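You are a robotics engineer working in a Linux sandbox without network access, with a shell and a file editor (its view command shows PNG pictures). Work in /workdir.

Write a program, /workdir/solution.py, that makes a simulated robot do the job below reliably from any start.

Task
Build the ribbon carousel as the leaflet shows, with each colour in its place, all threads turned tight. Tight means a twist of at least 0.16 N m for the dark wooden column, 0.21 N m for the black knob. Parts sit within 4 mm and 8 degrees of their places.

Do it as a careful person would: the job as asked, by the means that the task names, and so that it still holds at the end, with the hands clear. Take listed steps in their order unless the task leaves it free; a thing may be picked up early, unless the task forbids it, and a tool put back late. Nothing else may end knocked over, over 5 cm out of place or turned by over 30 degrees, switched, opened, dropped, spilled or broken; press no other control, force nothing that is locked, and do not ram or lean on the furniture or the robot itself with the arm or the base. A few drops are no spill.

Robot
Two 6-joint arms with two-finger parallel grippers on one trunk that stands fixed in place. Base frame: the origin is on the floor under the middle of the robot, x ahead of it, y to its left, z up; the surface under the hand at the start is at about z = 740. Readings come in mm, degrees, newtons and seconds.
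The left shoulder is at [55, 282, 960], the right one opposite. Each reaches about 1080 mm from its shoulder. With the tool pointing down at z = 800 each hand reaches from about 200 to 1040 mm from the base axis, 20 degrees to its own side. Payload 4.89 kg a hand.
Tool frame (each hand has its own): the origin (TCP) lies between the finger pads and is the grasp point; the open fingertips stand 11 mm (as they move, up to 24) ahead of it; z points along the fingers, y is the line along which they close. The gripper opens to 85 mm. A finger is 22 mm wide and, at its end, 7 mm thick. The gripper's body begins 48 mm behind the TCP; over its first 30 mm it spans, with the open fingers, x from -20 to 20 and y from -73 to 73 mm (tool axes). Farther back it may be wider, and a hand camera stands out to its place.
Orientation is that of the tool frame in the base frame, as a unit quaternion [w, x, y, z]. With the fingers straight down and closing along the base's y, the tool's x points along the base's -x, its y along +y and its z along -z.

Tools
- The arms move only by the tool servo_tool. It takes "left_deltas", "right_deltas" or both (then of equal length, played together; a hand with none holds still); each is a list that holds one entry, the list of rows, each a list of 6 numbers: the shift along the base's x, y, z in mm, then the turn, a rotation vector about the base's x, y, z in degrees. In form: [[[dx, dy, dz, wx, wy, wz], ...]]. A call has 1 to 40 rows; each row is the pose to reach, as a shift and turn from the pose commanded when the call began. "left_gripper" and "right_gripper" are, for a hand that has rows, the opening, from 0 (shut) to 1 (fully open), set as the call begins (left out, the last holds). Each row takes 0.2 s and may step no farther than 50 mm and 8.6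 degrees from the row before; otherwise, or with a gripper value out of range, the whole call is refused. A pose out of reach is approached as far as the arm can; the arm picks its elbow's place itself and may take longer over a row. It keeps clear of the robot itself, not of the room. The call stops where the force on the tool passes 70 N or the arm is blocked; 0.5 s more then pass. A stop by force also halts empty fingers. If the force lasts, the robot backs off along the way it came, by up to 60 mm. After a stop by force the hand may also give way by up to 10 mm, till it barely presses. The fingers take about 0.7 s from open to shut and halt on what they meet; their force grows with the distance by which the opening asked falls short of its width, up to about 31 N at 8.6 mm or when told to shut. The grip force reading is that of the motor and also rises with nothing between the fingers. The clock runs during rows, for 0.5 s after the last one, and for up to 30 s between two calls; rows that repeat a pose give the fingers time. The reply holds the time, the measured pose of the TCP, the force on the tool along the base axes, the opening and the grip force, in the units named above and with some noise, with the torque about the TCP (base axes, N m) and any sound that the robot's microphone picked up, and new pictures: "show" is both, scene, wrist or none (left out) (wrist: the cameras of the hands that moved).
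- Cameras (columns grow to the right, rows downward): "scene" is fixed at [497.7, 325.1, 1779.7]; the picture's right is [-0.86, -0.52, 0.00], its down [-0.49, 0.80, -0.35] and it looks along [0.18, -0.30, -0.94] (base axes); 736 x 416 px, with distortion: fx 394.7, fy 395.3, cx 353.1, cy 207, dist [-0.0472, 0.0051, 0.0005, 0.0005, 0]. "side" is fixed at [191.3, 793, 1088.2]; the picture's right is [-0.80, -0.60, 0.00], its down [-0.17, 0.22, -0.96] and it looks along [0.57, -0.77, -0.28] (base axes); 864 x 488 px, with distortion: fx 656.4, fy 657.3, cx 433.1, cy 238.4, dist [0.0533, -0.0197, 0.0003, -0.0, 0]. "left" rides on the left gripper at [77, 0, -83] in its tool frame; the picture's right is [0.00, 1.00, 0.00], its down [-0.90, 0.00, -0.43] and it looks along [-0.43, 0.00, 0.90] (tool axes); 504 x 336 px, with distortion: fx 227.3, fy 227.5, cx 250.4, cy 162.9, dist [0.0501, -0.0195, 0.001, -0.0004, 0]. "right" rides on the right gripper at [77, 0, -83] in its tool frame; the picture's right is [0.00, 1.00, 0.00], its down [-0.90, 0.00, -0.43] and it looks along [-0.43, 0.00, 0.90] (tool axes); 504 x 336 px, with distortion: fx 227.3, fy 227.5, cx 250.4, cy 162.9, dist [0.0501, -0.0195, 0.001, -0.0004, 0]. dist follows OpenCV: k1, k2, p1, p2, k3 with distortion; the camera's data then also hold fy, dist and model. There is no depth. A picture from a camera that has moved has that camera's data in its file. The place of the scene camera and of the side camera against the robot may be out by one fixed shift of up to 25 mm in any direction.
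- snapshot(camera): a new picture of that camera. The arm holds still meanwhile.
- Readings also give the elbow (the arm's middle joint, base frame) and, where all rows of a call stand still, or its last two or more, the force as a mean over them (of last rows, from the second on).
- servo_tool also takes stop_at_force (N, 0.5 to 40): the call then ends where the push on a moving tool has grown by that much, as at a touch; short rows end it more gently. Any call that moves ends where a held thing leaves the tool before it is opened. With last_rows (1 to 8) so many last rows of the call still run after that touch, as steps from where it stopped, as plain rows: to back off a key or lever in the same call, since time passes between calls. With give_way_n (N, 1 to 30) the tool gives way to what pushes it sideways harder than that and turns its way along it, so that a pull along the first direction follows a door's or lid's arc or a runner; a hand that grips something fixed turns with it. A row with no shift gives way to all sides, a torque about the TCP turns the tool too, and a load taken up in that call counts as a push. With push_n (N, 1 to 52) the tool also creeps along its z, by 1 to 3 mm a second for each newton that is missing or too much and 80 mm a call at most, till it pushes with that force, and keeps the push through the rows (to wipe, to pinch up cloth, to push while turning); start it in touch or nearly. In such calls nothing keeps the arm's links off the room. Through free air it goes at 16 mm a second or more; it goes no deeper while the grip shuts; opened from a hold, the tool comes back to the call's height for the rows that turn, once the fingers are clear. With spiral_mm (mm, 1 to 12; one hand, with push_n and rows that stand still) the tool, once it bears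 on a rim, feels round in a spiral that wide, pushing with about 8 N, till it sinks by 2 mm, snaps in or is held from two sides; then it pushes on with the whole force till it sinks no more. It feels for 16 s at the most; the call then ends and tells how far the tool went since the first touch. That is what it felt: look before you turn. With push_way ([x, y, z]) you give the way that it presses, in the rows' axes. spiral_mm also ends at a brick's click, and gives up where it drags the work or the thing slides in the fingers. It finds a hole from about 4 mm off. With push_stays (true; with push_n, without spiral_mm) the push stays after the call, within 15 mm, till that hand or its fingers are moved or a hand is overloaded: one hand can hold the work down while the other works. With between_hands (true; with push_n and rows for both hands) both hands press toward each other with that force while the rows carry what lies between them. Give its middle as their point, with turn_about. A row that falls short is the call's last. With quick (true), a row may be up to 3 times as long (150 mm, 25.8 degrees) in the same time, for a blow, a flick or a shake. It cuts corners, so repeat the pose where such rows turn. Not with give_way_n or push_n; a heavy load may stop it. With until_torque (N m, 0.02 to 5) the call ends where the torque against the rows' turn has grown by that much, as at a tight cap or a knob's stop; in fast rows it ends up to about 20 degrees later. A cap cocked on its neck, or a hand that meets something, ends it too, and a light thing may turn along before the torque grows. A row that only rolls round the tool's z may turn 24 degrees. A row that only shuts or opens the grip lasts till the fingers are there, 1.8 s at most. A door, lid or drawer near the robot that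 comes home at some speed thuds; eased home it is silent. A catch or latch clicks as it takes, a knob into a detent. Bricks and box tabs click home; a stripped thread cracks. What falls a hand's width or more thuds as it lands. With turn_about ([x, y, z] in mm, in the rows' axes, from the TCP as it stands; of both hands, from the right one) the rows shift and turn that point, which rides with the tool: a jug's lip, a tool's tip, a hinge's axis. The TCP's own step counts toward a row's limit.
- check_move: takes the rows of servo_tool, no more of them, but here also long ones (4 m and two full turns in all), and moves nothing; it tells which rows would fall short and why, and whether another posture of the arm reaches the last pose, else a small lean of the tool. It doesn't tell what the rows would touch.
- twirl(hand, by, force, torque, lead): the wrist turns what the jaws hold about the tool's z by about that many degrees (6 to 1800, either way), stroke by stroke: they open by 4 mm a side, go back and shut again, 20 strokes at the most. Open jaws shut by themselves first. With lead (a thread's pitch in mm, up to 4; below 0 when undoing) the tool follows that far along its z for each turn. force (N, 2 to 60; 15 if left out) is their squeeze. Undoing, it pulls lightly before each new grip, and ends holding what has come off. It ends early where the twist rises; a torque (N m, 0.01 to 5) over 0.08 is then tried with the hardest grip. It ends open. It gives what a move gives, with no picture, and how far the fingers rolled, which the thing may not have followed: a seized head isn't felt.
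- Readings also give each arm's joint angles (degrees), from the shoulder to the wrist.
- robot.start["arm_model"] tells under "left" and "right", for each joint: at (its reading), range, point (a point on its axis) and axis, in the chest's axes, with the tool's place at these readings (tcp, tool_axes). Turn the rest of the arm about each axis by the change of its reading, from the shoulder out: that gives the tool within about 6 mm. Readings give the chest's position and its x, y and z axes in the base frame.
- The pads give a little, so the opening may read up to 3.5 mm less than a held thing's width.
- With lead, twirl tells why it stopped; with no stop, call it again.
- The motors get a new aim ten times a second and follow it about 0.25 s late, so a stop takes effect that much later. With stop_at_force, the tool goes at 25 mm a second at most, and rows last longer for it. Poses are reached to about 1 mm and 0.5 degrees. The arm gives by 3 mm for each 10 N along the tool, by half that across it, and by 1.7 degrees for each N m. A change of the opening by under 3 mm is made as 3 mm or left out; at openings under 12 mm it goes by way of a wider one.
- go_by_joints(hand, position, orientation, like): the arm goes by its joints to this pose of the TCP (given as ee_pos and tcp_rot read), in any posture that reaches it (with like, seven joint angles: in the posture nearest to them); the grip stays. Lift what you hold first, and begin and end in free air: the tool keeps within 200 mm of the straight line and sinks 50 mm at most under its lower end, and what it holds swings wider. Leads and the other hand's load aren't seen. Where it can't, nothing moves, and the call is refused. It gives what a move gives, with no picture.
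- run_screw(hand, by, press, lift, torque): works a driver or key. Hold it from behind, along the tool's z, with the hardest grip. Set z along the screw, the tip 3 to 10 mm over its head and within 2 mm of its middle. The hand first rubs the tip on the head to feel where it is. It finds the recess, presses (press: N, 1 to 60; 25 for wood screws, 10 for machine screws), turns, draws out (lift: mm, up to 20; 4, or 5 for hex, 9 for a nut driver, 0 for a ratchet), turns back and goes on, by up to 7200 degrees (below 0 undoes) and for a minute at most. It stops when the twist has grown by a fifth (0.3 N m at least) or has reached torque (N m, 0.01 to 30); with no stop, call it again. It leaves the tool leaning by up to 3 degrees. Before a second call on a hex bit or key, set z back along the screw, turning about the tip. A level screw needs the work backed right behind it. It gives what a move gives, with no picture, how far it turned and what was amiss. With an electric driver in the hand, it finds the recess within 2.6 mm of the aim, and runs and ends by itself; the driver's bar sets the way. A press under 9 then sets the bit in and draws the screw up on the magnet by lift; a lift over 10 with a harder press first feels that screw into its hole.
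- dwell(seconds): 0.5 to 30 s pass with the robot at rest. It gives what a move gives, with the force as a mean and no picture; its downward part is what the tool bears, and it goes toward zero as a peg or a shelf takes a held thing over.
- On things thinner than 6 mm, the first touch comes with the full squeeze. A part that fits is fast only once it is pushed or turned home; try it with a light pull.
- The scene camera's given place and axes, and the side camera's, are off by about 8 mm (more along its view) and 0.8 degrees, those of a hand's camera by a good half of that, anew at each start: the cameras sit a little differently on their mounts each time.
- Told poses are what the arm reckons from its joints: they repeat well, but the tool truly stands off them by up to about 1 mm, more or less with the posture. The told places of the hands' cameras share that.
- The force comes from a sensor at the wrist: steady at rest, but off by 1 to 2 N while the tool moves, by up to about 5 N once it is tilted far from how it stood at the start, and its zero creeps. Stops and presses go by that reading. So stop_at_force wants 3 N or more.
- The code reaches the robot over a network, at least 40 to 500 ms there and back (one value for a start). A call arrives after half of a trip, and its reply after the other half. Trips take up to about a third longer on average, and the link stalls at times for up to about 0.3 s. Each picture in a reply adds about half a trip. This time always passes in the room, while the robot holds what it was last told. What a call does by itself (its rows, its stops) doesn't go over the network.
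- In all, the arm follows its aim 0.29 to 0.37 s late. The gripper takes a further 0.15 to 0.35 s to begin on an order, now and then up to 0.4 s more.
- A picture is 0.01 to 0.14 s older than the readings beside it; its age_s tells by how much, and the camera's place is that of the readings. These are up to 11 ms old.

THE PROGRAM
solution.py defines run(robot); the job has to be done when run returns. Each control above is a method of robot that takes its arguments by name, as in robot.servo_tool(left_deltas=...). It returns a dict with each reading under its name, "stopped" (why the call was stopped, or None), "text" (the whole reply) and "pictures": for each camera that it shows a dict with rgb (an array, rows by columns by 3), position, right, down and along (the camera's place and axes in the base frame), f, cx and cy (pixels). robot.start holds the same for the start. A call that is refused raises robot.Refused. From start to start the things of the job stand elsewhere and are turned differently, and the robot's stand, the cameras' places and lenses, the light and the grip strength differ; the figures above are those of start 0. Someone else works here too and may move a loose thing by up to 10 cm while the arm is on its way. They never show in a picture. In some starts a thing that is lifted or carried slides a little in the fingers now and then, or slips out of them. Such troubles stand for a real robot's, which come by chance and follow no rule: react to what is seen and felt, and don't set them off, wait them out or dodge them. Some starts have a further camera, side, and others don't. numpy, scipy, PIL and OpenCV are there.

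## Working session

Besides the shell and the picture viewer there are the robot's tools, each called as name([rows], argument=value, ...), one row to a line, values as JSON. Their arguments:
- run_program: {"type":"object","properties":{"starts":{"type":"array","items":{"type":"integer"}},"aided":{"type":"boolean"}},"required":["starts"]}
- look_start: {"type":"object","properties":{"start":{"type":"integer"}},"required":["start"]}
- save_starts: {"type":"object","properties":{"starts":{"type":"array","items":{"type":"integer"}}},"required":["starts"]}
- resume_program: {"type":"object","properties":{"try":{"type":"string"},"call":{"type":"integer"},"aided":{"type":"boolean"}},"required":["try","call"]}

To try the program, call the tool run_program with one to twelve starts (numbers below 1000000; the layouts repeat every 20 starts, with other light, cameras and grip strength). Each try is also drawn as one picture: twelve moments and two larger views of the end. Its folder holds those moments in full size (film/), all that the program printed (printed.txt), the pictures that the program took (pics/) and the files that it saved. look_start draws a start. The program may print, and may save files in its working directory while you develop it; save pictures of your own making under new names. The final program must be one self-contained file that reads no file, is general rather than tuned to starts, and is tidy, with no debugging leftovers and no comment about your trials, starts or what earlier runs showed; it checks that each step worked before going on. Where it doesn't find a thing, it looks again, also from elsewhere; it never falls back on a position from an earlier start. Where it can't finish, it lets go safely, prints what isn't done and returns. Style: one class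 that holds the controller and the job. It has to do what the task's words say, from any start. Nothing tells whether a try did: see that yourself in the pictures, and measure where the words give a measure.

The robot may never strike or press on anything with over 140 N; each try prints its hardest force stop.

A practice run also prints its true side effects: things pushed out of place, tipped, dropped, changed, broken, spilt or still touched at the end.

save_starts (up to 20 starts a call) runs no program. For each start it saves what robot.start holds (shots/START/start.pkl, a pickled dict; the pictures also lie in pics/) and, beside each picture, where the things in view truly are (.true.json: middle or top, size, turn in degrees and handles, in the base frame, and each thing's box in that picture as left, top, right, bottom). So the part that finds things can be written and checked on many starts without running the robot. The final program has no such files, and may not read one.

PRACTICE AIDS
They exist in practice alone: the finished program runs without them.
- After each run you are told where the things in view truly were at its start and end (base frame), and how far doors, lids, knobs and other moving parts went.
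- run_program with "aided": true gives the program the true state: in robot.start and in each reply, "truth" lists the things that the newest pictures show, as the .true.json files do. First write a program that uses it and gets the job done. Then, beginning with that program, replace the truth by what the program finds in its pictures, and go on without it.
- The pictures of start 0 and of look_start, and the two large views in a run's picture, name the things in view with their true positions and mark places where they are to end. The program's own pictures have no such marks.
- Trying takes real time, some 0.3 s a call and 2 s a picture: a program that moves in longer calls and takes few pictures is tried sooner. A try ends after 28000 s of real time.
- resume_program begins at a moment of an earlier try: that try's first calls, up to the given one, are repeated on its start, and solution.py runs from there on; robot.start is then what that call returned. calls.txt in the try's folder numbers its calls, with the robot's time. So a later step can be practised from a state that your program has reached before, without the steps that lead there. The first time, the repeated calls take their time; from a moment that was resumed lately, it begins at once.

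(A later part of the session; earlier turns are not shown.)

```bash
cd /workdir && cat dev/p3_vision.py dev/p9_dev.py
```

```text
# Vision: a colour search for where a thing lies, then a fit of its edges.

def table_white(rgb):
    pixels = rgb[::3, ::3].reshape(-1, 3).astype(float)
    bright = pixels.max(1)
    plain = (pixels.min(1) > 0.78 * bright) & (bright >= np.percentile(bright, 60))
    return np.median(pixels[plain] if plain.any() else pixels, 0)


def develop(view, white):
    """Prepares a picture: hue, saturation and brightness, and channels that favour colour edges."""
    rgb = cv2.GaussianBlur((view.rgb / white).astype(np.float32), (0, 0), 0.7)
    view.hsv = cv2.split(cv2.cvtColor(rgb, cv2.COLOR_RGB2HSV))
    view.tones = rgb @ np.float32([[0.3, 1.2, 0.6], [0.3, -1.2, 0.6], [0.3, 0, -1.2]])
    view.maps = {}
    view.free = np.ones(rgb.shape[:2], np.float32)
    for part in gripper(round(view.opening))[:-2]:
        corners = project(view, apply(view.tool, np.maximum(part.points, (-99, -99, -60))))
        cv2.fillConvexPoly(view.free, cv2.convexHull(corners.astype(np.int32)), 0)
    view.free = cv2.erode(view.free, np.ones((9, 9)), borderValue=0)


def paint_map(view, paint):
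    if paint not in view.maps:
        hue, span, sat_low, sat_high, low, high = PAINTS[paint]
        h, s, v = view.hsv
        margins = ((span - np.abs(wrap(h - hue))) / (0.4 * span), np.minimum(s - sat_low, sat_high - s) / 0.08,
                   np.minimum(v - low, high - v) / 0.1)
        view.maps[paint] = np.clip(np.min(margins, 0) + 0.5, 0, 1).astype(np.float32)
    return view.maps[paint]


def probe_scores(probes, places, axes, views, round_thing):
    """How well each of many poses agrees with the colours in the views, up to about 1."""
    total, count = np.zeros(len(places)), np.zeros(len(places))
    for view in views:
        rot = axes
        if round_thing:
            side = unit(np.cross(axes[:, :, 2], view.camera[:3, 3] - places))
            rot = np.stack([np.cross(side, axes[:, :, 2]), side, axes[:, :, 2]], -1)
        score, seen = np.zeros(len(places)), []
        for paint, weight, points in probes:
            pixels = project(view, places[:, None] + points @ rot.transpose(0, 2, 1))
            free = sample(view.free, pixels)
            score += weight * (sample(paint_map(view, paint), pixels) * free).sum(1) / (free.sum(1) + 0.2)
            seen.append(free.mean(1))
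        share = np.clip(np.mean(seen, 0) * 2.5 - 1.25, 0, 1)
        total += share * score
        count += share
    return total / (count + 0.4) / sum(w for _, w, _ in probes if w > 0)


def search(shape, views, area, level, lying=False, most=4):
    """The likeliest distinct poses of a shape that rests at about this level, with their scores."""
    round_thing = hasattr(shape, 'lying')
    probes = shape.lying if lying else shape.probes
    step = float(np.clip(shape.radius / 6, 2.5, 7))
    cells = np.stack(np.meshgrid(np.arange(*area[0], step), np.arange(*area[1], step), [level]), -1).reshape(-1, 3)
    if lying:
        turns = [spun(a) @ turn((0, 90, 0)) for a in range(0, 360, 6 if shape.height > 60 else 15)]
        cells, middle = cells + UP * shape.radius, shape.height / 2
    else:
        turns, middle = [spun(a) for a in getattr(shape, 'headings', [0])], 0
    first = [(probes[0][0], 1, probes[0][2] * (1, 1, 0) if lying else probes[0][2])]
    rough = probe_scores(first if round_thing else probes[:2], cells, np.tile(turns[0], (len(cells), 1, 1)), views, False)
    if not round_thing and shape.radius < 80:
        rough = probe_scores([(probes[0][0], 1, circle(13, 9, 6))], cells, np.tile(turns[0], (len(cells), 1, 1)), views, False)
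    cells = cells[np.argsort(-rough)[:min(int((rough > 0.2).sum()), 90000 // len(turns))]]
    axes = np.tile(turns, (len(cells), 1, 1))
    centres = np.repeat(cells, len(turns), 0)
    places = centres - middle * axes[:, :, 2]
    scores = probe_scores(probes, places, axes, views, round_thing) if len(cells) else np.zeros(0)
    found = []
    while len(found) < most and len(scores) and scores.max() > 0.2:
        best = scores.argmax()
        found.append((float(scores[best]), pose(places[best], axes[best])))
        scores[norm(centres - centres[best], axis=1) < max(shape.radius, 30)] = 0
    return found


def crossing(part, points, eye):
    """Where the lines from the points (at 0) to the eye (at 1) enter and leave a lump."""
    depth = points @ part.planes[:, :3].T + part.planes[:, 3]
    slope = part.planes[:, :3] @ eye + part.planes[:, 3] - depth
    at = -depth / np.where(np.abs(slope) < 1e-9, 1e-9, slope)
    return np.where(slope < 0, at, -9).max(1), np.where(slope >= 0, at, 9).min(1)


def hidden(points, eye, lumps):
    result = np.zeros(len(points), bool)
    for part in lumps:
        enter, leave = crossing(part, points, eye)
        result |= (leave > np.maximum(enter, 0.006) + 0.002) & (enter < 1)
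    return result


def outline(view, shape, at, others):
    """The edges of a shape that a view should show: points, outward ways in the picture, paints."""
    eye = apply(inv(at), view.camera[:3, 3])
    curves = []
    for part in shape.lumps:
        order = cv2.convexHull(project(view, apply(at, part.points)).astype(np.float32), returnPoints=False)
        curves.append((part.points[order[:, 0]], part.paint, 1, part))
    for r in shape.rings:
        if unit(eye - r.centre)[2] * r.facing > 0.25:
            curves.append((circle(r.radius, 0, 48, r.centre), r.paint, -1 if r.hollow else 1, None))
    edges = []
    for corners, paint, outward, part in curves:
        corners = np.vstack([corners, corners[:1]])
        pixels = project(view, apply(at, corners))
        steps = np.diff(pixels, axis=0)
        run = np.r_[0, np.cumsum(norm(steps, axis=1))]
        marks = np.linspace(0, run[-1], int(np.clip(run[-1] / 2.5, 10, 140)), endpoint=False) + 0.01
        points = np.stack([np.interp(marks, run, corners[:, k]) for k in range(3)], 1)
        sense = np.sign(np.sum(pixels[:-1, 0] * steps[:, 1] - pixels[:-1, 1] * steps[:, 0])) * outward
        ways = unit(steps[np.clip(np.searchsorted(run, marks) - 1, 0, len(steps) - 1)])[:, ::-1] * (sense, -sense)
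        keep = in_picture(view, project(view, apply(at, points)), 5)
        if part:
            keep &= points[:, 2] > part.shade
        for other in shape.lumps:
            if other is not part and keep.any():
                enter, leave = crossing(other, points, eye)
                merges = part is not None and other.paint == paint
                keep &= ~(leave > (enter if merges else np.maximum(enter, 0.006)) + 0.0005)
        edges.append((points[keep], ways[keep], np.full(keep.sum(), paint)))
    points, ways, paints = (np.concatenate(column) for column in zip(*edges))
    keep = np.ones(len(points), bool)
    for lumps, where in [(gripper(round(view.opening))[:-2], view.tool)] + others:
        keep &= ~hidden(apply(inv(where) @ at, points), apply(inv(where), view.camera[:3, 3]), lumps)
    return points[keep], ways[keep], paints[keep]


def find_edges(view, pixels, ways, paints, reach):
    """For each expected edge, how far along its way the true one lies, and how clear it is."""
    steps = np.arange(-reach - 3, reach + 3.1, 0.5)
    lines = pixels[:, None] + ways[:, None] * steps[None, :, None]
    tones = sample(view.tones, lines)
    member = np.zeros(lines.shape[:2])
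    for paint in set(paints):
        member[paints == paint] = sample(paint_map(view, paint), lines[paints == paint])
    rise = norm(tones[:, 2:] - tones[:, :-2], axis=2)
    slope = rise[:, 5:-5]
    peak = (slope >= rise[:, 4:-6]) & (slope > rise[:, 6:-4])
    inside = np.max([member[:, k:k - 12] for k in range(4)], 0)
    outside = np.mean([member[:, k:member.shape[1] + k - 12] for k in range(9, 13)], 0)
    clarity = peak * slope / (slope + 0.04) * (0.25 + 0.75 * inside) * (1 - 0.6 * outside)
    best = np.argmax(clarity * np.exp(-0.7 * (steps[6:-6] / reach) ** 2), 1)
    rows = np.arange(len(pixels))
    before, here, after = (rise[rows, best + k] for k in (4, 5, 6))
    fine = np.clip(0.25 * (after - before) / np.maximum(2 * here - before - after, 1e-6), -0.3, 0.3)
    return steps[6:-6][best] + fine, clarity[rows, best]


def nudge(values):
    return pose(values[:3], turn(values[3:]))


def fit(shape, start, views, slack, frame=None, others=(), reaches=(7, 4, 2.5, 2), calibrate=False):
    """Moves a shape till its edges lie on those in the views.

    slack gives how far it may be expected to shift (mm) and turn (degrees) along the axes of frame.
    With calibrate, the camera's seat on the hand is corrected as well.
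    """
    frame = shifted(start, start[:3, 2] * shape.height / 2) if frame is None else frame
    spread = np.r_[slack, (4, 4, 4, 0.7, 0.7, 0.7) if calibrate else np.zeros(6)]
    loose = spread > 0
    cameras = [view.camera for view in views]

    def state(scaled):
        values = np.zeros(12)
        values[loose] = scaled * spread[loose]
        return frame @ nudge(values[:6]) @ inv(frame) @ start, nudge(values[6:])

    def misses(scaled):
        at, seat = state(scaled)
        return [((project(view, apply(at, points), camera @ seat) - goals) * ways).sum(1)
                for view, camera, (points, ways, goals, _) in zip(views, cameras, marks)]

    def errors(scaled):
        return np.r_[np.concatenate(misses(scaled)) * weights, scaled]

    scaled = np.zeros(loose.sum())
    for reach in reaches:
        at, seat = state(scaled)
        marks = []
        for view, camera in zip(views, cameras):
            view.camera = camera @ seat
            points, ways, paints = outline(view, shape, at, list(others))
            pixels = project(view, apply(at, points))
            offsets, clarity = find_edges(view, pixels, ways, paints, reach)
            marks.append((points, ways, pixels + ways * offsets[:, None], clarity))
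        clarity = np.concatenate([mark[3] for mark in marks])
        for tolerance in (reach, reach / 2, reach / 4):
            weights = np.sqrt(clarity) / (1 + (np.concatenate(misses(scaled)) / tolerance) ** 2) / max(1, reach / 2.5)
            now = errors(scaled)
            slopes = np.stack([(errors(scaled + 1e-3 * e) - now) / 1e-3 for e in np.eye(len(scaled))], 1)
            scaled = scaled - np.linalg.lstsq(slopes, now, rcond=None)[0]
    at, seat = state(scaled)
    for view, camera in zip(views, cameras):
        view.camera = camera @ seat
    agree = [np.minimum(mark[3] / 0.35, 1) * (np.abs(miss) < 1.2) for mark, miss in zip(marks, misses(scaled))]
    return Record(pose=at, seat=seat, support=sum(a.sum() for a in agree) / (len(clarity) + 5),
                  supports=[a.sum() / (len(a) + 5) for a in agree], count=len(clarity),
                  marks=marks, misses=misses(scaled))


def shaded_end(view, shape, at):
    """How far a held rod's top, dark between the pads, lies beyond where it is expected along its axis."""
    far_side = -unit(apply(inv(at), view.camera[:3, 3]) * (1, 1, 0)) * (shape.radius - 1)
    beyond = np.arange(-20, 20.1, 0.5)
    brightness = sample(view.hsv[2], project(view, apply(at, far_side + np.outer(shape.height + beyond, UP))))
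    steps = (brightness[6:] - brightness[:-6]) / (brightness[6:] + 0.2)
    return beyond[3 + steps.argmax()] if steps.max() > 0.25 else 0.0


import pickle, time, sys
np.set_printoptions(precision=2, suppress=True, linewidth=200)
_fit = fit
FITS = []
def fit(shape, start, views, *a, **k):
    r = _fit(shape, start, views, *a, **k)
    f = sys._getframe(1); FITS.append((f.f_code.co_name, [getattr(v, 'no', -1) for v in views], start, r.pose, round(r.support, 2), r.count))
    return r
class Dev(RibbonCarousel):
    def __init__(s, robot):
        s.views = []; s.calls = []; s.ev = []; s.truth = []; s.stage = ''; s.t = 0; s.opts = {}; s.states = {}
        super().__init__(robot)
    def drive(s, hand, rows, opening=None, **o):
        s.opts = dict(o, row=np.array(rows[-1]), aim=hand.aim)
        return super().drive(hand, rows, opening, **o)
    def read(s, r):
        super().read(r); s.t = r['time_s']; s.truth = r.get('truth', [])
        f = sys._getframe(1); names = []
        while f and len(names) < 7:
            n = f.f_code.co_name; f = f.f_back
            if n not in ('read', 'drive') and n not in names[-1:]: names.append(n)
        s.calls.append((s.stage, ['read'] + names, dict({k: v for k, v in r.items() if k not in ('pictures', 'text', 'arm_model')}, opts=s.opts)))
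        for k in r:
            if 'sound' in k or 'out of reach' in k or 'spiral' in k or 'heard' in k: s.log('NOTE', k, str(r[k])[:150])
    def look(s, hand):
        v = super().look(hand); v.no = len(s.views); f = sys._getframe(1)
        while f.f_code.co_name in ('look_down', 'look_from', '<listcomp>'): f = f.f_back
        v.fr = f.f_code.co_name
        s.views.append(dict(v={k: x for k, x in vars(v).items() if k not in ('hsv', 'tones', 'maps', 'free')}, hand=hand.name, white=hand.white, seat=hand.seat, stage=s.stage, truth=s.truth, call=len(s.calls) - 1,
                            load=hand.load and hand.load.name, held=hand.held, poses={t.name: t.pose for t in (s.foot, *s.parts)}))
        return v
    def log(s, *a): s.ev.append('%4.0f c%d %s: ' % (s.t, len(s.calls) - 1, s.stage) + ' '.join(str(np.round(x, 2)) if isinstance(x, (float, np.ndarray)) else str(x) for x in a))
    def state(s):
        return pickle.dumps({k: getattr(s, k) for k in ('left', 'right', 'hands', 'foot', 'parts', 'fixtures', 'spots')})
    def mount(s, part):
        s.stage = part.name; s.states[len(s.calls) - 1] = s.state(); s.log('begin')
        try: super().mount(part)
        except Exception as e: s.log('TROUBLE', e); raise
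    def take(s, hand, part, views, option):
        if option: s.log('take', 'yaw/lean', *yaw_and_lean((part.pose @ option.grip)[:3, :3]), 'pitch', 180 - tilt(option.grip), 'open', option.opening, 'at', part.pose[:3, 3], 'tilt', tilt(part.pose))
        super().take(hand, part, views, option)
    def set_down(s, hand, *a, **k):
        p = hand.load; super().set_down(hand, *a, **k); s.log('set_down', p.pose[:3, 3], p.pose[:3, 2])
    def peg_tip(s, hand, peg, yaw):
        r = super().peg_tip(hand, peg, yaw)
        s.log('tip', peg.name, (r - apply(s.foot.pose, peg.place))[:2], FITS[-1][4:]); return r
    def measure_load(s, hand, view):
        old = hand.held; n = len(FITS); super().measure_load(hand, view); sh = hand.load.shape
        d = centre(sh, hand.held) - centre(sh, old); a = turn_vector(hand.held[:3, :3] @ old[:3, :3].T)
        if norm(d) > 1.2 or norm(a) > 1.5 or hand.held is old: s.log('load moved', d, a, max(f[4] for f in FITS[n:]), 'view', view.no)
    def lower(s, hand, part, entry, end):
        n = len(s.calls); r = super().lower(hand, part, entry, end); at = hand.tool @ hand.held
        s.log('lower', r, 'spiral' * any('spiral_mm' in c[2]['opts'] for c in s.calls[n:]), 'off', at[:3, 3] - end, 'tilt', tilt(at), 'yaw', yaw_and_lean(hand.tool[:3, :3])[0])
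        return r
    def confirm(s, hand, part, highest):
        n = len(FITS); r = super().confirm(hand, part, highest)
        for f in FITS[n:]:
            if f[0] == 'confirm': s.log('confirm', r, (inv(s.foot.pose) @ f[3])[:3, 3] - part.place, 'tilt', tilt(f[3]), f[4:], 'foot', [g[4] for g in FITS[n:] if g[0] == 'fit_foot'][:3], s.foot.pose[:2, 3], bearing(s.foot.pose[:3, 0]))
        return r
    def steady_twist(s, hand):
        r = super().steady_twist(hand); s.log('twist', float(yaw_and_lean(hand.tool[:3, :3])[0]), float(r), 'Fz', s.calls[-1][2][hand.name + '_force'][2]); return r
    def dump(s):
        pickle.dump(dict(views=s.views, calls=s.calls, fits=FITS, states=s.states), open('log.pkl', 'wb')); open('events.txt', 'w').write('\n'.join(s.ev) + '\n')
def run(robot):
    d = Dev(robot)
    try: d.run()
    finally: d.dump()
```

```bash
cd /workdir && sed -n 1,420p dev/p4_job.py
```

```text
# The job.

SAFE_HEIGHT = 902.0
WORK_AREA = ((370, 1020), (-600, 680))
THREAD_LEAD = 1.25
STROKE_YAW = 130.0
SPINDLE_TOP = 142.0
STUD_TOP = 145.0
SLANT = 35
TRIES = 6

# The leaflet's order. Sockets are named by their bearing from the one opposite the name plate.
BACK, LEFT, RIGHT = 0, 120, -120
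STACKING = (('blue', RIGHT), ('red', LEFT), ('purple', BACK), ('orange', RIGHT), ('teal', LEFT),
            ('yellow', BACK), ('green', RIGHT), ('pink', LEFT))


def thing(name, kind, shape, at=None, **more):
    return Record(name=name, kind=kind, shape=shape, skin=skin(shape.lumps), pose=at, mounted=None, **more)


def build_plan():
    """The parts in their order. Heights are those of a part's underside over the foot's.

    place: where it ends; entry: where it first meets its peg or hole; rest: how far it goes by being lowered;
    pinch, width: where the pads take it; pegs: what it goes onto; tight: the least twist of its thread.
    """
    def part(name, kind, shape, place, entry, pinch, width, pegs=(), rest=None, tight=None):
        return thing(name, kind, shape, place=np.array(place, float), entry=entry, rest=rest or place[2], pegs=pegs,
                     pinch=np.array(pinch, float), width=width, tight=tight, offered=False, done=False)

    column = part('dark wooden column', 'column', column_shape(), 20 * UP, 36, 87 * UP, 25.5, rest=25, tight=0.16)
    spindles = {socket: part(f'{name} spindle', 'spindle', spindle_shape(), SOCKET_RADIUS * heading(socket) + 20 * UP,
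                             36, 104 * UP, 10) for name, socket in (('back', BACK), ('left', LEFT), ('right', RIGHT))}
    plan = [column, *spindles.values()]
    levels = dict.fromkeys(spindles, 36)
    for colour, socket in STACKING:
        height = SPOOL_HEIGHTS[colour]
        plan.append(part(f'{colour} spool', 'spool', spool_shape(colour),
                         SOCKET_RADIUS * heading(socket) + levels[socket] * UP, SPINDLE_TOP,
                         max(height - 6, 16.5) * UP, 48, [spindles[socket]]))
        levels[socket] += height
    plan.append(part('cover', 'cover', cover_shape(), 125 * UP, STUD_TOP, (30, 0, 6), 26, plan[:4]))
    plan.append(part('black knob', 'knob', knob_shape(), 134 * UP, STUD_TOP, 18 * UP, 31.5, [column], 141, 0.21))
    return plan


class RibbonCarousel:
    """Builds the carousel. A step that fails raises RuntimeError, and its part is then begun anew."""

    def __init__(self, robot):
        self.robot = robot
        self.left, self.right = self.hands = [Record(name=name, side=side, load=None, held=None, white=None)
                                              for name, side in (('left', 1), ('right', -1))]
        self.read(robot.start)
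        for hand in self.hands:
            picture = robot.start['pictures'][hand.name]
            hand.aim = hand.tool
            hand.seat = pose((picture['position'] - hand.tool[:3, 3]) @ self.camera_axes(picture))
            hand.shoulder = np.add(robot.start['chest position'], robot.start['arm_model'][hand.name]['point'][0])
        self.foot = thing('foot', 'foot', foot_shape())
        self.parts = build_plan()
        self.fixtures, self.spots = [], []

    # Moving

    def read(self, reply):
        for hand in self.hands:
            w, x, y, z = reply[f'{hand.name}_tcp_rot']
            hand.tool = pose(reply[f'{hand.name}_ee_pos'], Rotation.from_quat([x, y, z, w]).as_matrix())
            hand.opening = reply[f'{hand.name}_opening']
            hand.twist = reply[f'{hand.name}_wrist_torque'][2]

    def drive(self, hand, rows, opening=None, **options):
        """Plays rows and keeps track of the commanded pose, from which the next rows will count."""
        options[f'{hand.name}_deltas'] = [np.round(rows, 3).tolist()]
        if opening is not None:
            options[f'{hand.name}_gripper'] = float(np.clip(opening / 85, 0, 1))
        reply = self.robot.servo_tool(**options)
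        self.read(reply)
        aim = pose(hand.aim[:3, 3] + rows[-1][:3], turn(rows[-1][3:]) @ hand.aim[:3, :3])
        lag, askew = (hand.tool - aim)[:3, 3], turn_vector(hand.tool[:3, :3] @ aim[:3, :3].T)
        hand.astray = bool(reply['stopped']) or norm(lag) > 1.3 or norm(askew) > 0.7
        hand.aim = hand.tool if hand.astray else pose(aim[:3, 3] + lag / 4, turn(askew / 4) @ aim[:3, :3])
        if hand.load and hand.opening < hand.load.width - 5:
            part, hand.load = hand.load, None
            part.pose = shifted(part.pose, (hand.tool @ hand.held - part.pose)[:3, 3] * (1, 1, 0))
            raise RuntimeError(f'the {part.name} left the fingers')
        return reply

    def stay(self, hand, opening=None, **options):
        return self.drive(hand, np.zeros((1, 6)), opening, **options)

    def go(self, hand, goal, opening=None, pace=45):
        """Moves straight through free air."""
        (yaw, lean), (goal_yaw, goal_lean) = yaw_and_lean(hand.aim[:3, :3]), yaw_and_lean(goal[:3, :3])
        shift = (goal - hand.aim)[:3, 3]
        sweep = abs(goal_yaw - yaw) + norm(goal_lean - lean)
        if sweep > 165:
            middle = tool_axes((yaw + goal_yaw) / 2, (lean + goal_lean) / 2)
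            self.go(hand, pose(hand.aim[:3, 3] + shift / 2, middle), opening, pace)
            return self.go(hand, goal, None, pace)
        count = int(max(norm(shift) / pace, sweep / 8)) + 1
        rows = [np.r_[shift * t, turn_vector(tool_axes(yaw + (goal_yaw - yaw) * t, lean + (goal_lean - lean) * t)
                                             @ hand.aim[:3, :3].T)] for t in np.arange(1, count + 1) / count]
        self.drive(hand, rows, opening)
        if norm((goal - hand.tool)[:3, 3]) > 15:
            raise RuntimeError(f'the {hand.name} hand did not get where it should')

    def reach(self, hand, goal):
        self.go(hand, goal)
        if hand.astray:
            self.go(hand, goal)

    def feel(self, hand, stages, force=3.5):
        """Goes through stages of (TCP place, mm a row) till the hand meets something; tells whether it did."""
        path = [hand.aim[:3, 3]]
        for place, pace in stages:
            path += list(np.linspace(path[-1], place, int(norm(place - path[-1]) / pace) + 2)[1:])
        rows = np.hstack([path[1:] - path[0], np.zeros((len(path) - 1, 3))])
        return bool(self.drive(hand, rows, stop_at_force=force)['stopped'])

    def roll(self, hand, angle, sink=0.0, rate=23, **options):
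        count = int(abs(angle) / rate) + 1
        return self.drive(hand, np.outer(np.arange(1, count + 1) / count, (0, 0, -sink, 0, 0, angle)), **options)

    def raised(self, tool, part=None, held=None):
        """The pose, raised if need be till the hand and the part in it pass above everything."""
        points = [piece.points for piece in gripper(20)] + ([apply(held, part.skin)] if part else [])
        return shifted(tool, UP * max(0, SAFE_HEIGHT - apply(tool, np.vstack(points))[:, 2].min()))

    def travel(self, hand, goal, opening=None):
        """Goes up, across above everything, and down."""
        start, end = (self.raised(m, hand.load, hand.held) for m in (hand.aim, goal))
        if start[2, 3] > hand.aim[2, 3] + 3:
            self.go(hand, start)
        self.go(hand, end, opening)
        if end[2, 3] > goal[2, 3] + 0.1:
            self.go(hand, goal)

    def back_out(self, hand, opening):
        """Opens and draws back along the fingers."""
        hand.load = None
        self.stay(hand, opening)
        self.go(hand, shifted(hand.aim, -40 * hand.aim[:3, 2]), pace=20)

    def park(self, hand):
        """Puts down what the hand still holds and takes it out of the way."""
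        if hand.load:
            attitude = (hand.tool @ hand.held)[:3, :3]
            if hand.held[2, 2] < -0.7:
                attitude = swing(attitude[:, 2], UP) @ attitude
            self.set_down(hand, [spun(a) @ attitude for a in range(0, 360, 30)])
        goal = pose((560, 400 * hand.side, 1040), DOWN)
        if norm((goal - hand.tool)[:3, 3]) > 20:
            self.travel(hand, goal, 85)

    def other(self, hand):
        return self.left if hand is self.right else self.right

    def use(self, hand):
        self.park(self.other(hand))
        return hand

    # Looking

    @staticmethod
    def camera_axes(picture):
        return Rotation.from_matrix(np.array([picture[key] for key in ('right', 'down', 'along')]).T).as_matrix()

    def look(self, hand):
        picture = self.stay(hand, show='wrist')['pictures'][hand.name]
        view = Record(rgb=picture['rgb'], focal=np.array([picture['f'], picture['fy']]), dist=picture['dist'],
                      centre=np.array([picture['cx'], picture['cy']]), tool=hand.tool, opening=hand.opening,
                      camera=pose(hand.tool[:3, 3], self.camera_axes(picture)) @ hand.seat)
        develop(view, table_white(view.rgb) if hand.white is None else hand.white)
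        return view

    def look_from(self, hand, tool, point):
        """Looks at a point from about this pose, but at a safe height and within reach."""
        for _ in range(2):
            tool = brought_in_reach(hand, self.raised(tool, hand.load, hand.held), point)
        self.travel(hand, tool, None if hand.load else 85)
        return self.look(hand)

    def look_down(self, hand, point, yaw, back=0, aside=0, height=0):
        """Looks with the camera above a point, or so far behind and beside it."""
        place = point + (CAMERA_OFFSET - back) * heading(yaw) + aside * heading(yaw + 90)
        return self.look_from(hand, pose((*place[:2], height), tool_axes(yaw)), point)

    def overview(self, hand, x, y):
        return self.look_from(hand, pose((x, y, 1065), tool_axes(0, (0, 15, 0))), (x - 100, y, TABLE))

    def survey(self, hand, y):
        return [self.overview(hand, x, y) for x in (520, 680, 830)]

    def standing(self, but=None):
        """All that is known to stand on the table."""
        away = (self.left.load, self.right.load, but)
        return [t for t in (self.foot, *self.parts, *self.fixtures)
                if t.pose is not None and not any(t is other for other in away)]

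    def screens(self, part, at):
        """What may hide a part from the camera."""
        near = [t for t in self.standing(part) if norm((t.pose - at)[:2, 3]) < 200 and t.kind not in ('foot', 'leaflet')]
        loads = [(hand.load.shape.lumps, hand.tool @ hand.held) for hand in self.hands
                 if hand.load and hand.load is not part]
        return [(t.shape.lumps, t.pose) for t in near] + loads

    def refine(self, part, start, views):
        """Fits a loose part; quality tells how well both its edges and its colours agree."""
        shape, lying = part.shape, tilt(start) > 50
        lean = 2 if part.kind in ('spindle', 'column') and not lying else 8
        spin = 8 if lying or part.kind == 'cover' else 0
        others = self.screens(part, start)
        found = fit(shape, start, views, (6, 6, 5, lean, lean, spin), pose(centre(shape, start)), others)
        if lying:
            found.pose = on_its_side(found.pose)
        elif tilt(found.pose) < (2.5 if part.kind == 'cover' else 4.5):
            level = swing(found.pose[:3, 2], UP) @ found.pose[:3, :3]
            start = pose(centre(shape, found.pose) - UP * shape.height / 2, level)
            found = fit(shape, start, views, (3, 3, 3, 0, 0, spin), None, others, (2.5, 2))
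        colours = probe_scores(shape.lying if lying else shape.probes, found.pose[None, :3, 3],
                               found.pose[None, :3, :3], views, hasattr(shape, 'lying'))[0]
        found.quality = colours * found.support
        return found

    def recognise(self, part, views, area):
        """Searches the views for a loose part, standing or lying, and notes its pose, or None."""
        shape = part.shape
        starts = search(shape, views, area, TABLE + 5)
        starts += search(shape, views, area, TABLE + 16) if part.kind == 'cover' else search(
            shape, views, area, TABLE + 3, lying=True, most=2)
        taken = [centre(t.shape, t.pose) for t in self.standing(part) if t.kind == part.kind]
        taken += [self.foot.pose[:3, 3] + 10 * UP] * (part.kind == 'cover')
        best, part.pose = 0.25, None
        for score, start in sorted(starts, key=lambda s: -s[0]):
            if score < best or any(norm(centre(shape, start) - other) < max(20, shape.radius) for other in taken):
                continue
            both_ways = part.kind == 'knob' and tilt(start) > 50
            for way in (start, end_for_end(shape, start))[:1 + both_ways]:
                found = self.refine(part, way, views)
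                if found.quality > best:
                    best, part.pose = found.quality, found.pose
        return part.pose is not None

    def hunt(self, hand, part):
        views = []
        for y in (300, 40, 480, -200):
            views += self.survey(hand, y * hand.side)
            if self.recognise(part, views, WORK_AREA):
                return
        raise RuntimeError(f'the {part.name} is nowhere to be seen')

    def locate(self, hand, part):
        """Looks at a loose part from two sides, following it if it has moved."""
        for _ in range(4):
            if part.pose is None:
                self.hunt(hand, part)
            middle = centre(part.shape, part.pose)
            height = middle[2] + part.shape.height / 2 + 80
            views = [self.look_down(hand, middle, 0, 45, aside, height) for aside in (-55, 55)]
            found = self.refine(part, part.pose, views)
            if found.quality > 0.4 and min(found.supports) > 0.4:
                part.pose = found.pose
                return views
            if self.recognise(part, views, around(middle)) and norm(centre(part.shape, part.pose) - middle) < 25:
                return views
        raise RuntimeError(f'the {part.name} could not be made out')

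    def set_foot(self, at):
        self.foot.pose = at
        for part in self.parts:
            if part.mounted is not None:
                part.pose = at @ part.mounted

    def fit_foot(self, views, start):
        self.set_foot(start)
        return fit(self.foot.shape, start, views, (6, 6, 0, 0, 0, 3), None, self.screens(self.foot, start))

    def track_foot(self, views):
        """Measures the foot anew; tells whether it was found."""
        old = self.foot.pose
        found = self.fit_foot(views, old)
        if found.support < 0.6:
            for _, start in search(self.foot.shape, views, around(old[:3, 3]), TABLE, most=2):
                turned_by = wrap(bearing(start[:3, 0]) - bearing(old[:3, 0]), 120)
                for spin in (0, turned_by):
                    other = self.fit_foot(views, pose(start[:3, 3], spun(spin) @ old[:3, :3]))
                    found = max(found, other, key=lambda f: f.support)
        self.set_foot(found.pose if found.support > 0.5 else old)
        return found.support > 0.5

    def look_at_foot(self, hand, yaw):
        for height, back in ((1000, 50), (1000, 50), (1100, 60), (1060, 0)):
            aim = self.foot.pose[:3, 3]
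            view = self.look_down(hand, aim, yaw, back, 0, height)
            if self.track_foot([view]) and norm(self.foot.pose[:3, 3] - aim) < 25:
                return view
        raise RuntimeError('the foot could not be made out')

    def calibrate(self, hand):
        """Finds how the camera sits on the hand by looking at the foot while the wrist rolls."""
        middle = self.foot.pose[:3, 3]
        views = []
        for yaw, height in ((0, 260), (-120, 260), (-120, 120), (0, 120), (120, 120), (120, 260)):
            self.go(hand, brought_in_reach(hand, pose(middle + height * UP, tool_axes(yaw)), middle), 85)
            views.append(self.look(hand))
        found = fit(self.foot.shape, self.foot.pose, views, (10, 10, 0, 0, 0, 5), None, (), (14, 8, 4, 2.5, 2), True)
        if min(found.supports) < 0.6:
            return None
        hand.seat = hand.seat @ found.seat
        choices = np.array([spun(a) @ found.pose[:3, :3] for a in (0, 120, 240)])
        plate = probe_scores(self.foot.shape.probes, np.tile(found.pose[:3, 3], (3, 1)), choices, views, False)
        self.foot.pose = pose(found.pose[:3, 3], choices[plate.argmax()])
        return found.seat

    def get_bearings(self):
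        """Finds the foot, calibrates each hand's camera on it, and finds that hand's parts."""
        for hand in self.hands:
            self.use(hand)
            views = self.survey(hand, 300 * hand.side)
            hand.white = np.mean([table_white(view.rgb) for view in views], 0)
            for y in (0, 100, -100):
                overview = [self.overview(hand, 680, y)]
                feet = search(self.foot.shape, overview, WORK_AREA, TABLE, most=1)
                if feet:
                    self.foot.pose = self.fit_foot(overview, feet[0][1]).pose
                    correction = self.calibrate(hand)
                    if correction is not None:
                        break
            else:
                raise RuntimeError('the foot could not be found')
            for view in views:
                view.camera = view.camera @ correction
                develop(view, hand.white)
            for part in self.parts:
                if self.hand_for(part) is hand and self.recognise(part, views, WORK_AREA):
                    self.note_spot(part)
        leaflet = np.array([(170 + 0.6 * z, y, z) for y in range(-240, 241, 15) for z in range(0, 280, 15)])
        self.fixtures.append(Record(kind='leaflet', skin=leaflet, pose=pose(self.foot.pose[:3, 3])))

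    def note_spot(self, part):
        """Remembers where a part stood as a spot to set things on, and its holder as an obstacle."""
        if tilt(part.pose) < 1:
            self.spots.append(part.pose[:3, 3])
            if part.kind in ('spindle', 'cover'):
                profile = [(12, 0), (12, 16)] if part.kind == 'spindle' else [(19, -10), (19, 0)]
                self.fixtures.append(thing('holder', 'holder', Record(lumps=[turned(profile, None)]), part.pose))

    def hand_for(self, part):
        holders = [hand for hand in self.hands if hand.load is part]
        if holders:
            return holders[0]
        if part.pose is not None and abs(part.pose[1, 3]) > 200:
            return self.left if part.pose[1, 3] > 0 else self.right
        return self.left if part.kind == 'spool' else self.right

    # Taking and carrying

    def obstacles(self, but):
        return np.vstack([apply(t.pose, t.skin) for t in self.standing(but)])

    def choose(self, hand, part, options, least=-1.0):
        """The best of some ways to hold a part, each with its pose at, its grip, an opening and a merit.

        The best has most room and least turn; those that the arm can't take or lift from are left out.
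        """
        points = self.obstacles(part)
        best, best_merit = None, -np.inf
        for option in options:
            tool = option.at @ option.grip
            yaw, lean = yaw_and_lean(tool[:3, :3])
            wrist = tool[:3, 3] - WRIST_LENGTH * tool[:3, 2]
            merit = option.merit - 0.02 * abs(yaw)
            if (merit + 10 <= best_merit or abs(yaw) > 125 or norm(lean) > 62
                    or wrist[2] < 1000 and norm((wrist - self.foot.pose[:3, 3])[:2]) < 230
                    or apply(tool, gripper(20)[-1].points)[:, 2].min() < TABLE + 12
                    or not (in_reach(hand, tool) and in_reach(hand, self.raised(tool, part, inv(option.grip))))):
                continue
            room = clearance(tool, option.opening, points)
            if room > least and room + merit > best_merit:
                best, best_merit = option, room + merit
        return best

    def grips(self, part, at, spins, pitches):
        return [Record(at=at, grip=grip_on(part, spin, pitch), opening=part.width + gap,
                       merit=0.2 * gap - 0.5 * abs(pitch)) for pitch in pitches for spin in spins for gap in (16, 9)]

    def seatings(self, part, grip):
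        """The ways to hold a part where it is let go on the foot.

        A spool is let go where the palm nears the spindle's tip, and slides the rest of the way.
        """
        height = part.rest
        if part.kind == 'spool':
            height = max(height, SPINDLE_TOP - 42 + 20 * abs(grip[2, 0]) - grip[2, 3])
        return [Record(at=self.foot.pose @ pose((*part.place[:2], height), spun(spin)), spin=spin, grip=grip,
                       opening=part.width + 11, merit=0) for spin in range(0, 360, 120 if part.kind == 'cover' else 15)]

    def take(self, hand, part, views, option):
        """Grips a part, looking at it again on the way down, and lifts it."""
        if option is None:
            raise RuntimeError(f'the {part.name} is out of reach')

        def grip_and_hover():
            grip = part.pose @ option.grip
            floor = min(apply(part.pose, part.skin)[:, 2].min(), TABLE + 6) + 1.5
            lowest = min(apply(grip, finger.points)[:, 2].min() for finger in gripper(round(part.width))[:5:4])
            grip = shifted(grip, UP * max(0, floor - lowest))
            nearest = apply(inv(grip) @ part.pose, part.skin)[:, 2].min()
            return grip, shifted(grip, grip[:3, 2] * max(nearest - 42, -70))

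        self.travel(hand, grip_and_hover()[1], option.opening)
        found = self.refine(part, part.pose, views + [self.look(hand)])
        if found.supports[-1] < min(0.5, 0.7 * found.support):
            raise RuntimeError(f'the {part.name} has moved')
        part.pose = found.pose
```

```bash
cd /workdir && sed -n 421,900p dev/p4_job.py
```

```text
        grip, hover = grip_and_hover()
        self.reach(hand, hover)
        self.feel(hand, [(grip[:3, 3], 8)], 4)
        check = fit(part.shape, part.pose, [self.look(hand)], (3, 3, 0, 0, 0, 0), pose(centre(part.shape, part.pose)),
                    self.screens(part, part.pose))
        if norm((grip - hand.tool)[:3, 3]) > 4 or check.support < 0.3 or norm((check.pose - part.pose)[:3, 3]) > 4:
            self.go(hand, hover, pace=15)
            raise RuntimeError(f'the fingers did not get round the {part.name}')
        self.close_on(hand, part, option.opening)
        hand.load, hand.held = part, squared(part, inv(hand.tool) @ part.pose)
        self.go(hand, shifted(hand.aim, 30 * UP), pace=12)

    def close_on(self, hand, part, opening):
        self.stay(hand, 0)
        if abs(hand.opening - part.width) > 4:
            self.back_out(hand, opening)
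            raise RuntimeError(f'the fingers missed the {part.name}')

    def set_down(self, hand, attitudes, to_slant=False):
        """Puts the load on a free spot in one of some attitudes; with to_slant, where a slanted grip has room."""
        part = hand.load
        points = self.obstacles(part)
        options = []
        for (a, b), rot in product(combinations_with_replacement(self.spots, 2), attitudes):
            body = (part.skin - centre(part.shape, pose())) @ rot.T
            middle = np.r_[(a + b)[:2] / 2, TABLE + 6 - body[:, 2].min()]
            at = pose(middle - rot[:, 2] * part.shape.height / 2, rot)
            gap = norm((points - middle)[:, :2], axis=1).min() - norm(body[:, :2], axis=1).max()
            if gap > 8 and (not to_slant or self.choose(hand, part, self.grips(part, at, [0], [SLANT]), 8)):
                options.append(Record(at=at, grip=inv(hand.held), opening=part.width + 11,
                                      merit=min(gap, 30) / 5 + 5 * (a is b)))
        option = self.choose(hand, part, options)
        if option is None:
            raise RuntimeError(f'there is no room to put the {part.name} down')
        tool = option.at @ option.grip
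        self.travel(hand, shifted(tool, 12 * UP))
        self.feel(hand, [(tool[:3, 3] - 14 * UP, 1.5)])
        part.pose = hand.tool @ hand.held
        self.back_out(hand, part.width + 16)

    def stand_up(self, hand, part, views):
        """One step with a part that lies on its side: takes it aslant and rights it, or first turns it for that."""
        if part.kind in ('spool', 'spindle') and part.pose[0, 2] < 0:
            part.pose = on_its_side(end_for_end(part.shape, part.pose))
        option = self.choose(hand, part, self.grips(part, part.pose, [0], [SLANT]), 5)
        if option:
            self.take(hand, part, views, option)
            if part.kind != 'spindle':
                self.measure_load(hand, self.look(hand))
                self.set_down(hand, [spun(a) for a in range(0, 360, 20)])
        else:
            self.take(hand, part, views, self.choose(hand, part, self.grips(part, part.pose, (0, 180), (90, -90))))
            lying = [spun(a) @ turn((0, 90, 0)) for a in range(-60, 61, 30)]
            self.set_down(hand, lying + [rot @ spun(180) for rot in lying], True)

    def fetch(self, hand, part):
        """Takes a part in a grip with which the arm can also mount it."""
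        for _ in range(4):
            views = self.locate(hand, part)
            if tilt(part.pose) > 50:
                self.stand_up(hand, part, views)
            else:
                pitches = [pitch for pitch in (0, 12, 24, SLANT)
                           if self.choose(hand, part, self.seatings(part, grip_on(part, 0, pitch)), 2)]
                spins = range(0, 360, 120 if part.kind == 'cover' else 15)
                self.take(hand, part, views, self.choose(hand, part, self.grips(part, part.pose, spins, pitches or [0])))
            if hand.load:
                return
        raise RuntimeError(f'the {part.name} would not stand up')

    def measure_load(self, hand, view):
        """Measures how the load sits in the fingers now, where it may have slid or swivelled."""
        part, pads = hand.load, view.tool @ pose(PAD_OFFSET * UP)
        at, slides = view.tool @ hand.held, (0, 5, -5, 10, 16)
        if part.kind == 'spindle':
            at, slides = at @ pose(UP * shaded_end(view, part.shape, at)), [0]
        slack = dict(spool=(2, 0.3, 3, 0.3, 3, 0), cover=(2, 0.5, 3, 0.5, 3, 0.7),
                     spindle=(0.7, 0.3, 0.2, 0.3, 1, 0)).get(part.kind, (0.7, 0.3, 4, 0.3, 1, 0))
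        best = None
        for swivel, slide in product((0, -7, 7, -15, 15), slides):
            start = shifted(pads @ nudge((0, 0, 0, 0, swivel, 0)) @ inv(pads) @ at, -slide * UP)
            found = fit(part.shape, start, [view], slack, pads)
            if best is None or found.support > best.support + 0.04:
                best = found
            if best.support > 0.85:
                break
        if best.support > 0.4:
            hand.held = inv(view.tool) @ best.pose

    # Mounting

    def peg_tip(self, hand, peg, yaw):
        """Looks straight down on a spindle or on the column's stud and tells where its tip is."""
        tip = UP * peg.shape.height
        view = self.look_down(hand, apply(peg.pose, tip), yaw, 0, 0, 945)
        found = fit(peg.shape, peg.pose, [view], (2, 2, 0, 0, 0, 0), None, self.screens(peg, peg.pose), (4, 2.5, 2))
        return apply(found.pose if found.support > 0.4 else peg.pose, tip)

    def insert(self, hand, part):
        """Carries the load over the foot and lowers it into its place."""
        for _ in range(3):
            option = self.choose(hand, part, self.seatings(part, inv(hand.held)))
            if option is None:
                break
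            yaw = yaw_and_lean((option.at @ option.grip)[:3, :3])[0]
            self.measure_load(hand, self.look_at_foot(hand, yaw))
            tips = [self.peg_tip(hand, peg, yaw) for peg in part.pegs]
            ahead = bearing(self.foot.pose[:3, 0])
            askew = sum(wrap(bearing(tip - tips[0]) - ahead, 120) / 3 for tip in tips[1:])

            def entry():
                mouth = tips[0] if tips else apply(self.foot.pose, part.place)
                return pose((*mouth[:2], TABLE + part.entry), spun(ahead + askew + option.spin))

            self.travel(hand, shifted(entry(), 8 * UP) @ inv(hand.held))
            close = self.look(hand)
            self.measure_load(hand, close)
            if not tips:
                self.track_foot([close])
            part.offered = True
            if self.lower(hand, part, entry(), self.seatings(part, inv(hand.held))[0].at[:3, 3]):
                return self.back_out(hand, option.opening)
            self.go(hand, shifted(hand.aim, 25 * UP), pace=10)
        if part.kind in ('column', 'spool', 'knob'):
            self.set_down(hand, [spun(a) for a in range(0, 360, 30)])
        raise RuntimeError(f'the {part.name} would not go into its place')

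    def lower(self, hand, part, entry, end):
        """Lowers the load from above its entry pose to its end place; tells whether it went in."""
        def down_to(*stages, force=3.5):
            self.feel(hand, [(place - hand.tool[:3, :3] @ hand.held[:3, 3], pace) for place, pace in stages], force)

        def place():
            return (hand.tool @ hand.held)[:3, 3]

        mouth, depth = entry[:3, 3], entry[2, 3] - end[2]
        self.reach(hand, shifted(entry, 4 * UP) @ inv(hand.held))
        down_to((mouth - min(depth + 2, 8) * UP, 1))
        caught = place()[2] > mouth[2] - min(depth / 2, 6.5)
        if part.kind == 'cover':
            self.measure_load(hand, self.look(hand))
            if caught or tilt(hand.tool @ hand.held) > 2.5:
                return False
        elif caught:
            self.drive(hand, np.zeros((3, 6)), push_n=5, spiral_mm=3, push_way=[0, 0, -1])
            self.measure_load(hand, self.look(hand))
            if place()[2] > mouth[2] - min(depth / 2, 4):
                return False
        if part.kind == 'spool':
            down_to((np.r_[end[:2], max(place()[2] - 12, end[2] + 3)], 4), (end + 3 * UP, 15), (end - 2 * UP, 1.5), force=5)
        elif place()[2] > end[2] + 1.5:
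            down_to((np.r_[place()[:2] if caught else mouth[:2], end[2] - 2], 2), force=5)
        return place()[2] < mouth[2] - min(depth / 2, 10)

    def confirm(self, hand, part, highest):
        """Tells whether a part is seen in its place, with its underside no higher than this, and notes where it is."""
        yaw = yaw_and_lean(hand.tool[:3, :3])[0]
        lowest, lean = part.place[2], 3 if part.kind in ('spool', 'cover') else 0.5
        expected = pose((*part.place[:2], (lowest + highest) / 2))
        part.mounted = None
        for aside in (0, 50, -50):
            view = self.look_down(hand, apply(self.foot.pose, part.place), yaw, 45, aside, 950)
            part.pose = self.foot.pose @ expected
            self.track_foot([view])
            start = self.foot.pose @ expected
            found = fit(part.shape, start, [view], (1, 1, 4, lean, lean, 3 * (part.kind == 'cover')), None,
                        self.screens(part, start))
            seen = inv(self.foot.pose) @ found.pose
            if (found.support > 0.45 and lowest - 3 < seen[2, 3] < highest + 3 and tilt(seen) < 4
                    and norm((seen[:3, 3] - part.place)[:2]) < 3.5):
                part.mounted = pose((*(seen[:2, 3] if part.kind == 'spool' else part.place[:2]), lowest))
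                self.set_foot(self.foot.pose)
                return True
        part.pose = found.pose
        return False

    def steady_twist(self, hand):
        readings = []
        for _ in range(3):
            self.stay(hand)
            readings.append(hand.twist)
        return np.mean(readings)

    def screw_down(self, hand, part):
        """Turns a part down its thread, stroke by stroke, and then tight by the wrist's torque."""
        opening, travel = part.width + 11, part.rest - part.place[2]

        def grip(sunk):
            return pose(self.foot.pose[:3, 3] + UP * (part.rest - sunk + part.pinch[2] + PAD_OFFSET), tool_axes(STROKE_YAW))

        if not in_reach(hand, grip(-10)):
            hand = self.use(self.other(hand))
            self.look_at_foot(hand, 0)
        self.travel(hand, grip(-32), opening)
        self.reach(hand, grip(-32))
        if self.feel(hand, [(grip(0)[:3, 3], 8)], 4):
            self.back_out(hand, opening)
            raise RuntimeError(f'the fingers did not get round the {part.name}')
        zero = self.steady_twist(hand)
        turned_by, twists = 0.0, None
        while turned_by < 360 * (travel / THREAD_LEAD + 3):
            self.close_on(hand, part, opening)
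            yaw = STROKE_YAW
            while yaw > 10 - STROKE_YAW:
                if twists is None:
                    angle = STROKE_YAW + yaw
                    if self.roll(hand, -angle, angle / 360 * THREAD_LEAD, 12, until_torque=0.1)['stopped']:
                        twists = []
                else:
                    twists.append(self.steady_twist(hand) - zero)
                    if twists[-1] > 1.45 * part.tight or len(twists) > 12:
                        self.back_out(hand, opening)
                        if max(twists) < 1.15 * part.tight:
                            raise RuntimeError(f'the {part.name} did not come tight')
                        return
                    angle = np.clip((1.45 * part.tight - twists[-1]) / 0.022, 1.5, 6)
                    self.roll(hand, -angle, 0.4 * (len(twists) < 6), 3)
                    if len(twists) > 3 and max(twists) < 0.06:
                        twists = None
                now = yaw_and_lean(hand.tool[:3, :3])[0]
                turned_by, yaw = turned_by + yaw - now, now
            self.stay(hand, opening)
            sunk = min(travel, turned_by / 360 * THREAD_LEAD)
            self.roll(hand, STROKE_YAW - yaw, (hand.aim - grip(sunk))[2, 3])
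        self.back_out(hand, opening)
        raise RuntimeError(f'the {part.name} turns without coming tight')

    def mount(self, part):
        hand = self.use(self.hand_for(part))
        if hand.load or not (part.offered and self.confirm(hand, part, part.rest)):
            if not hand.load:
                part.offered = False
                self.fetch(hand, part)
            self.insert(hand, part)
            if not self.confirm(hand, part, part.rest):
                raise RuntimeError(f'the {part.name} does not sit in its place')
        if part.tight:
            self.screw_down(hand, part)
            if not self.confirm(hand, part, part.place[2]):
                raise RuntimeError(f'the {part.name} has not gone all the way down')

    def attempt(self, step, *arguments, tries=TRIES):
        """Runs a step till it works; tells whether it did."""
        for _ in range(tries):
            try:
                step(*arguments)
                return True
            except (RuntimeError, self.robot.Refused) as trouble:
                print(f'Trouble: {trouble}.')
        return False

    def run(self):
        if self.attempt(self.get_bearings, tries=2):
            for part in self.parts:
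                part.done = self.attempt(self.mount, part)
                if not part.done:
                    break
        for hand in self.hands:
            self.attempt(self.park, hand, tries=2)
        missing = [part.name for part in self.parts if not part.done]
        print('Not done: ' + ', '.join(missing) + '.' if missing else 'The carousel is built.')


def run(robot):
    RibbonCarousel(robot).run()
```

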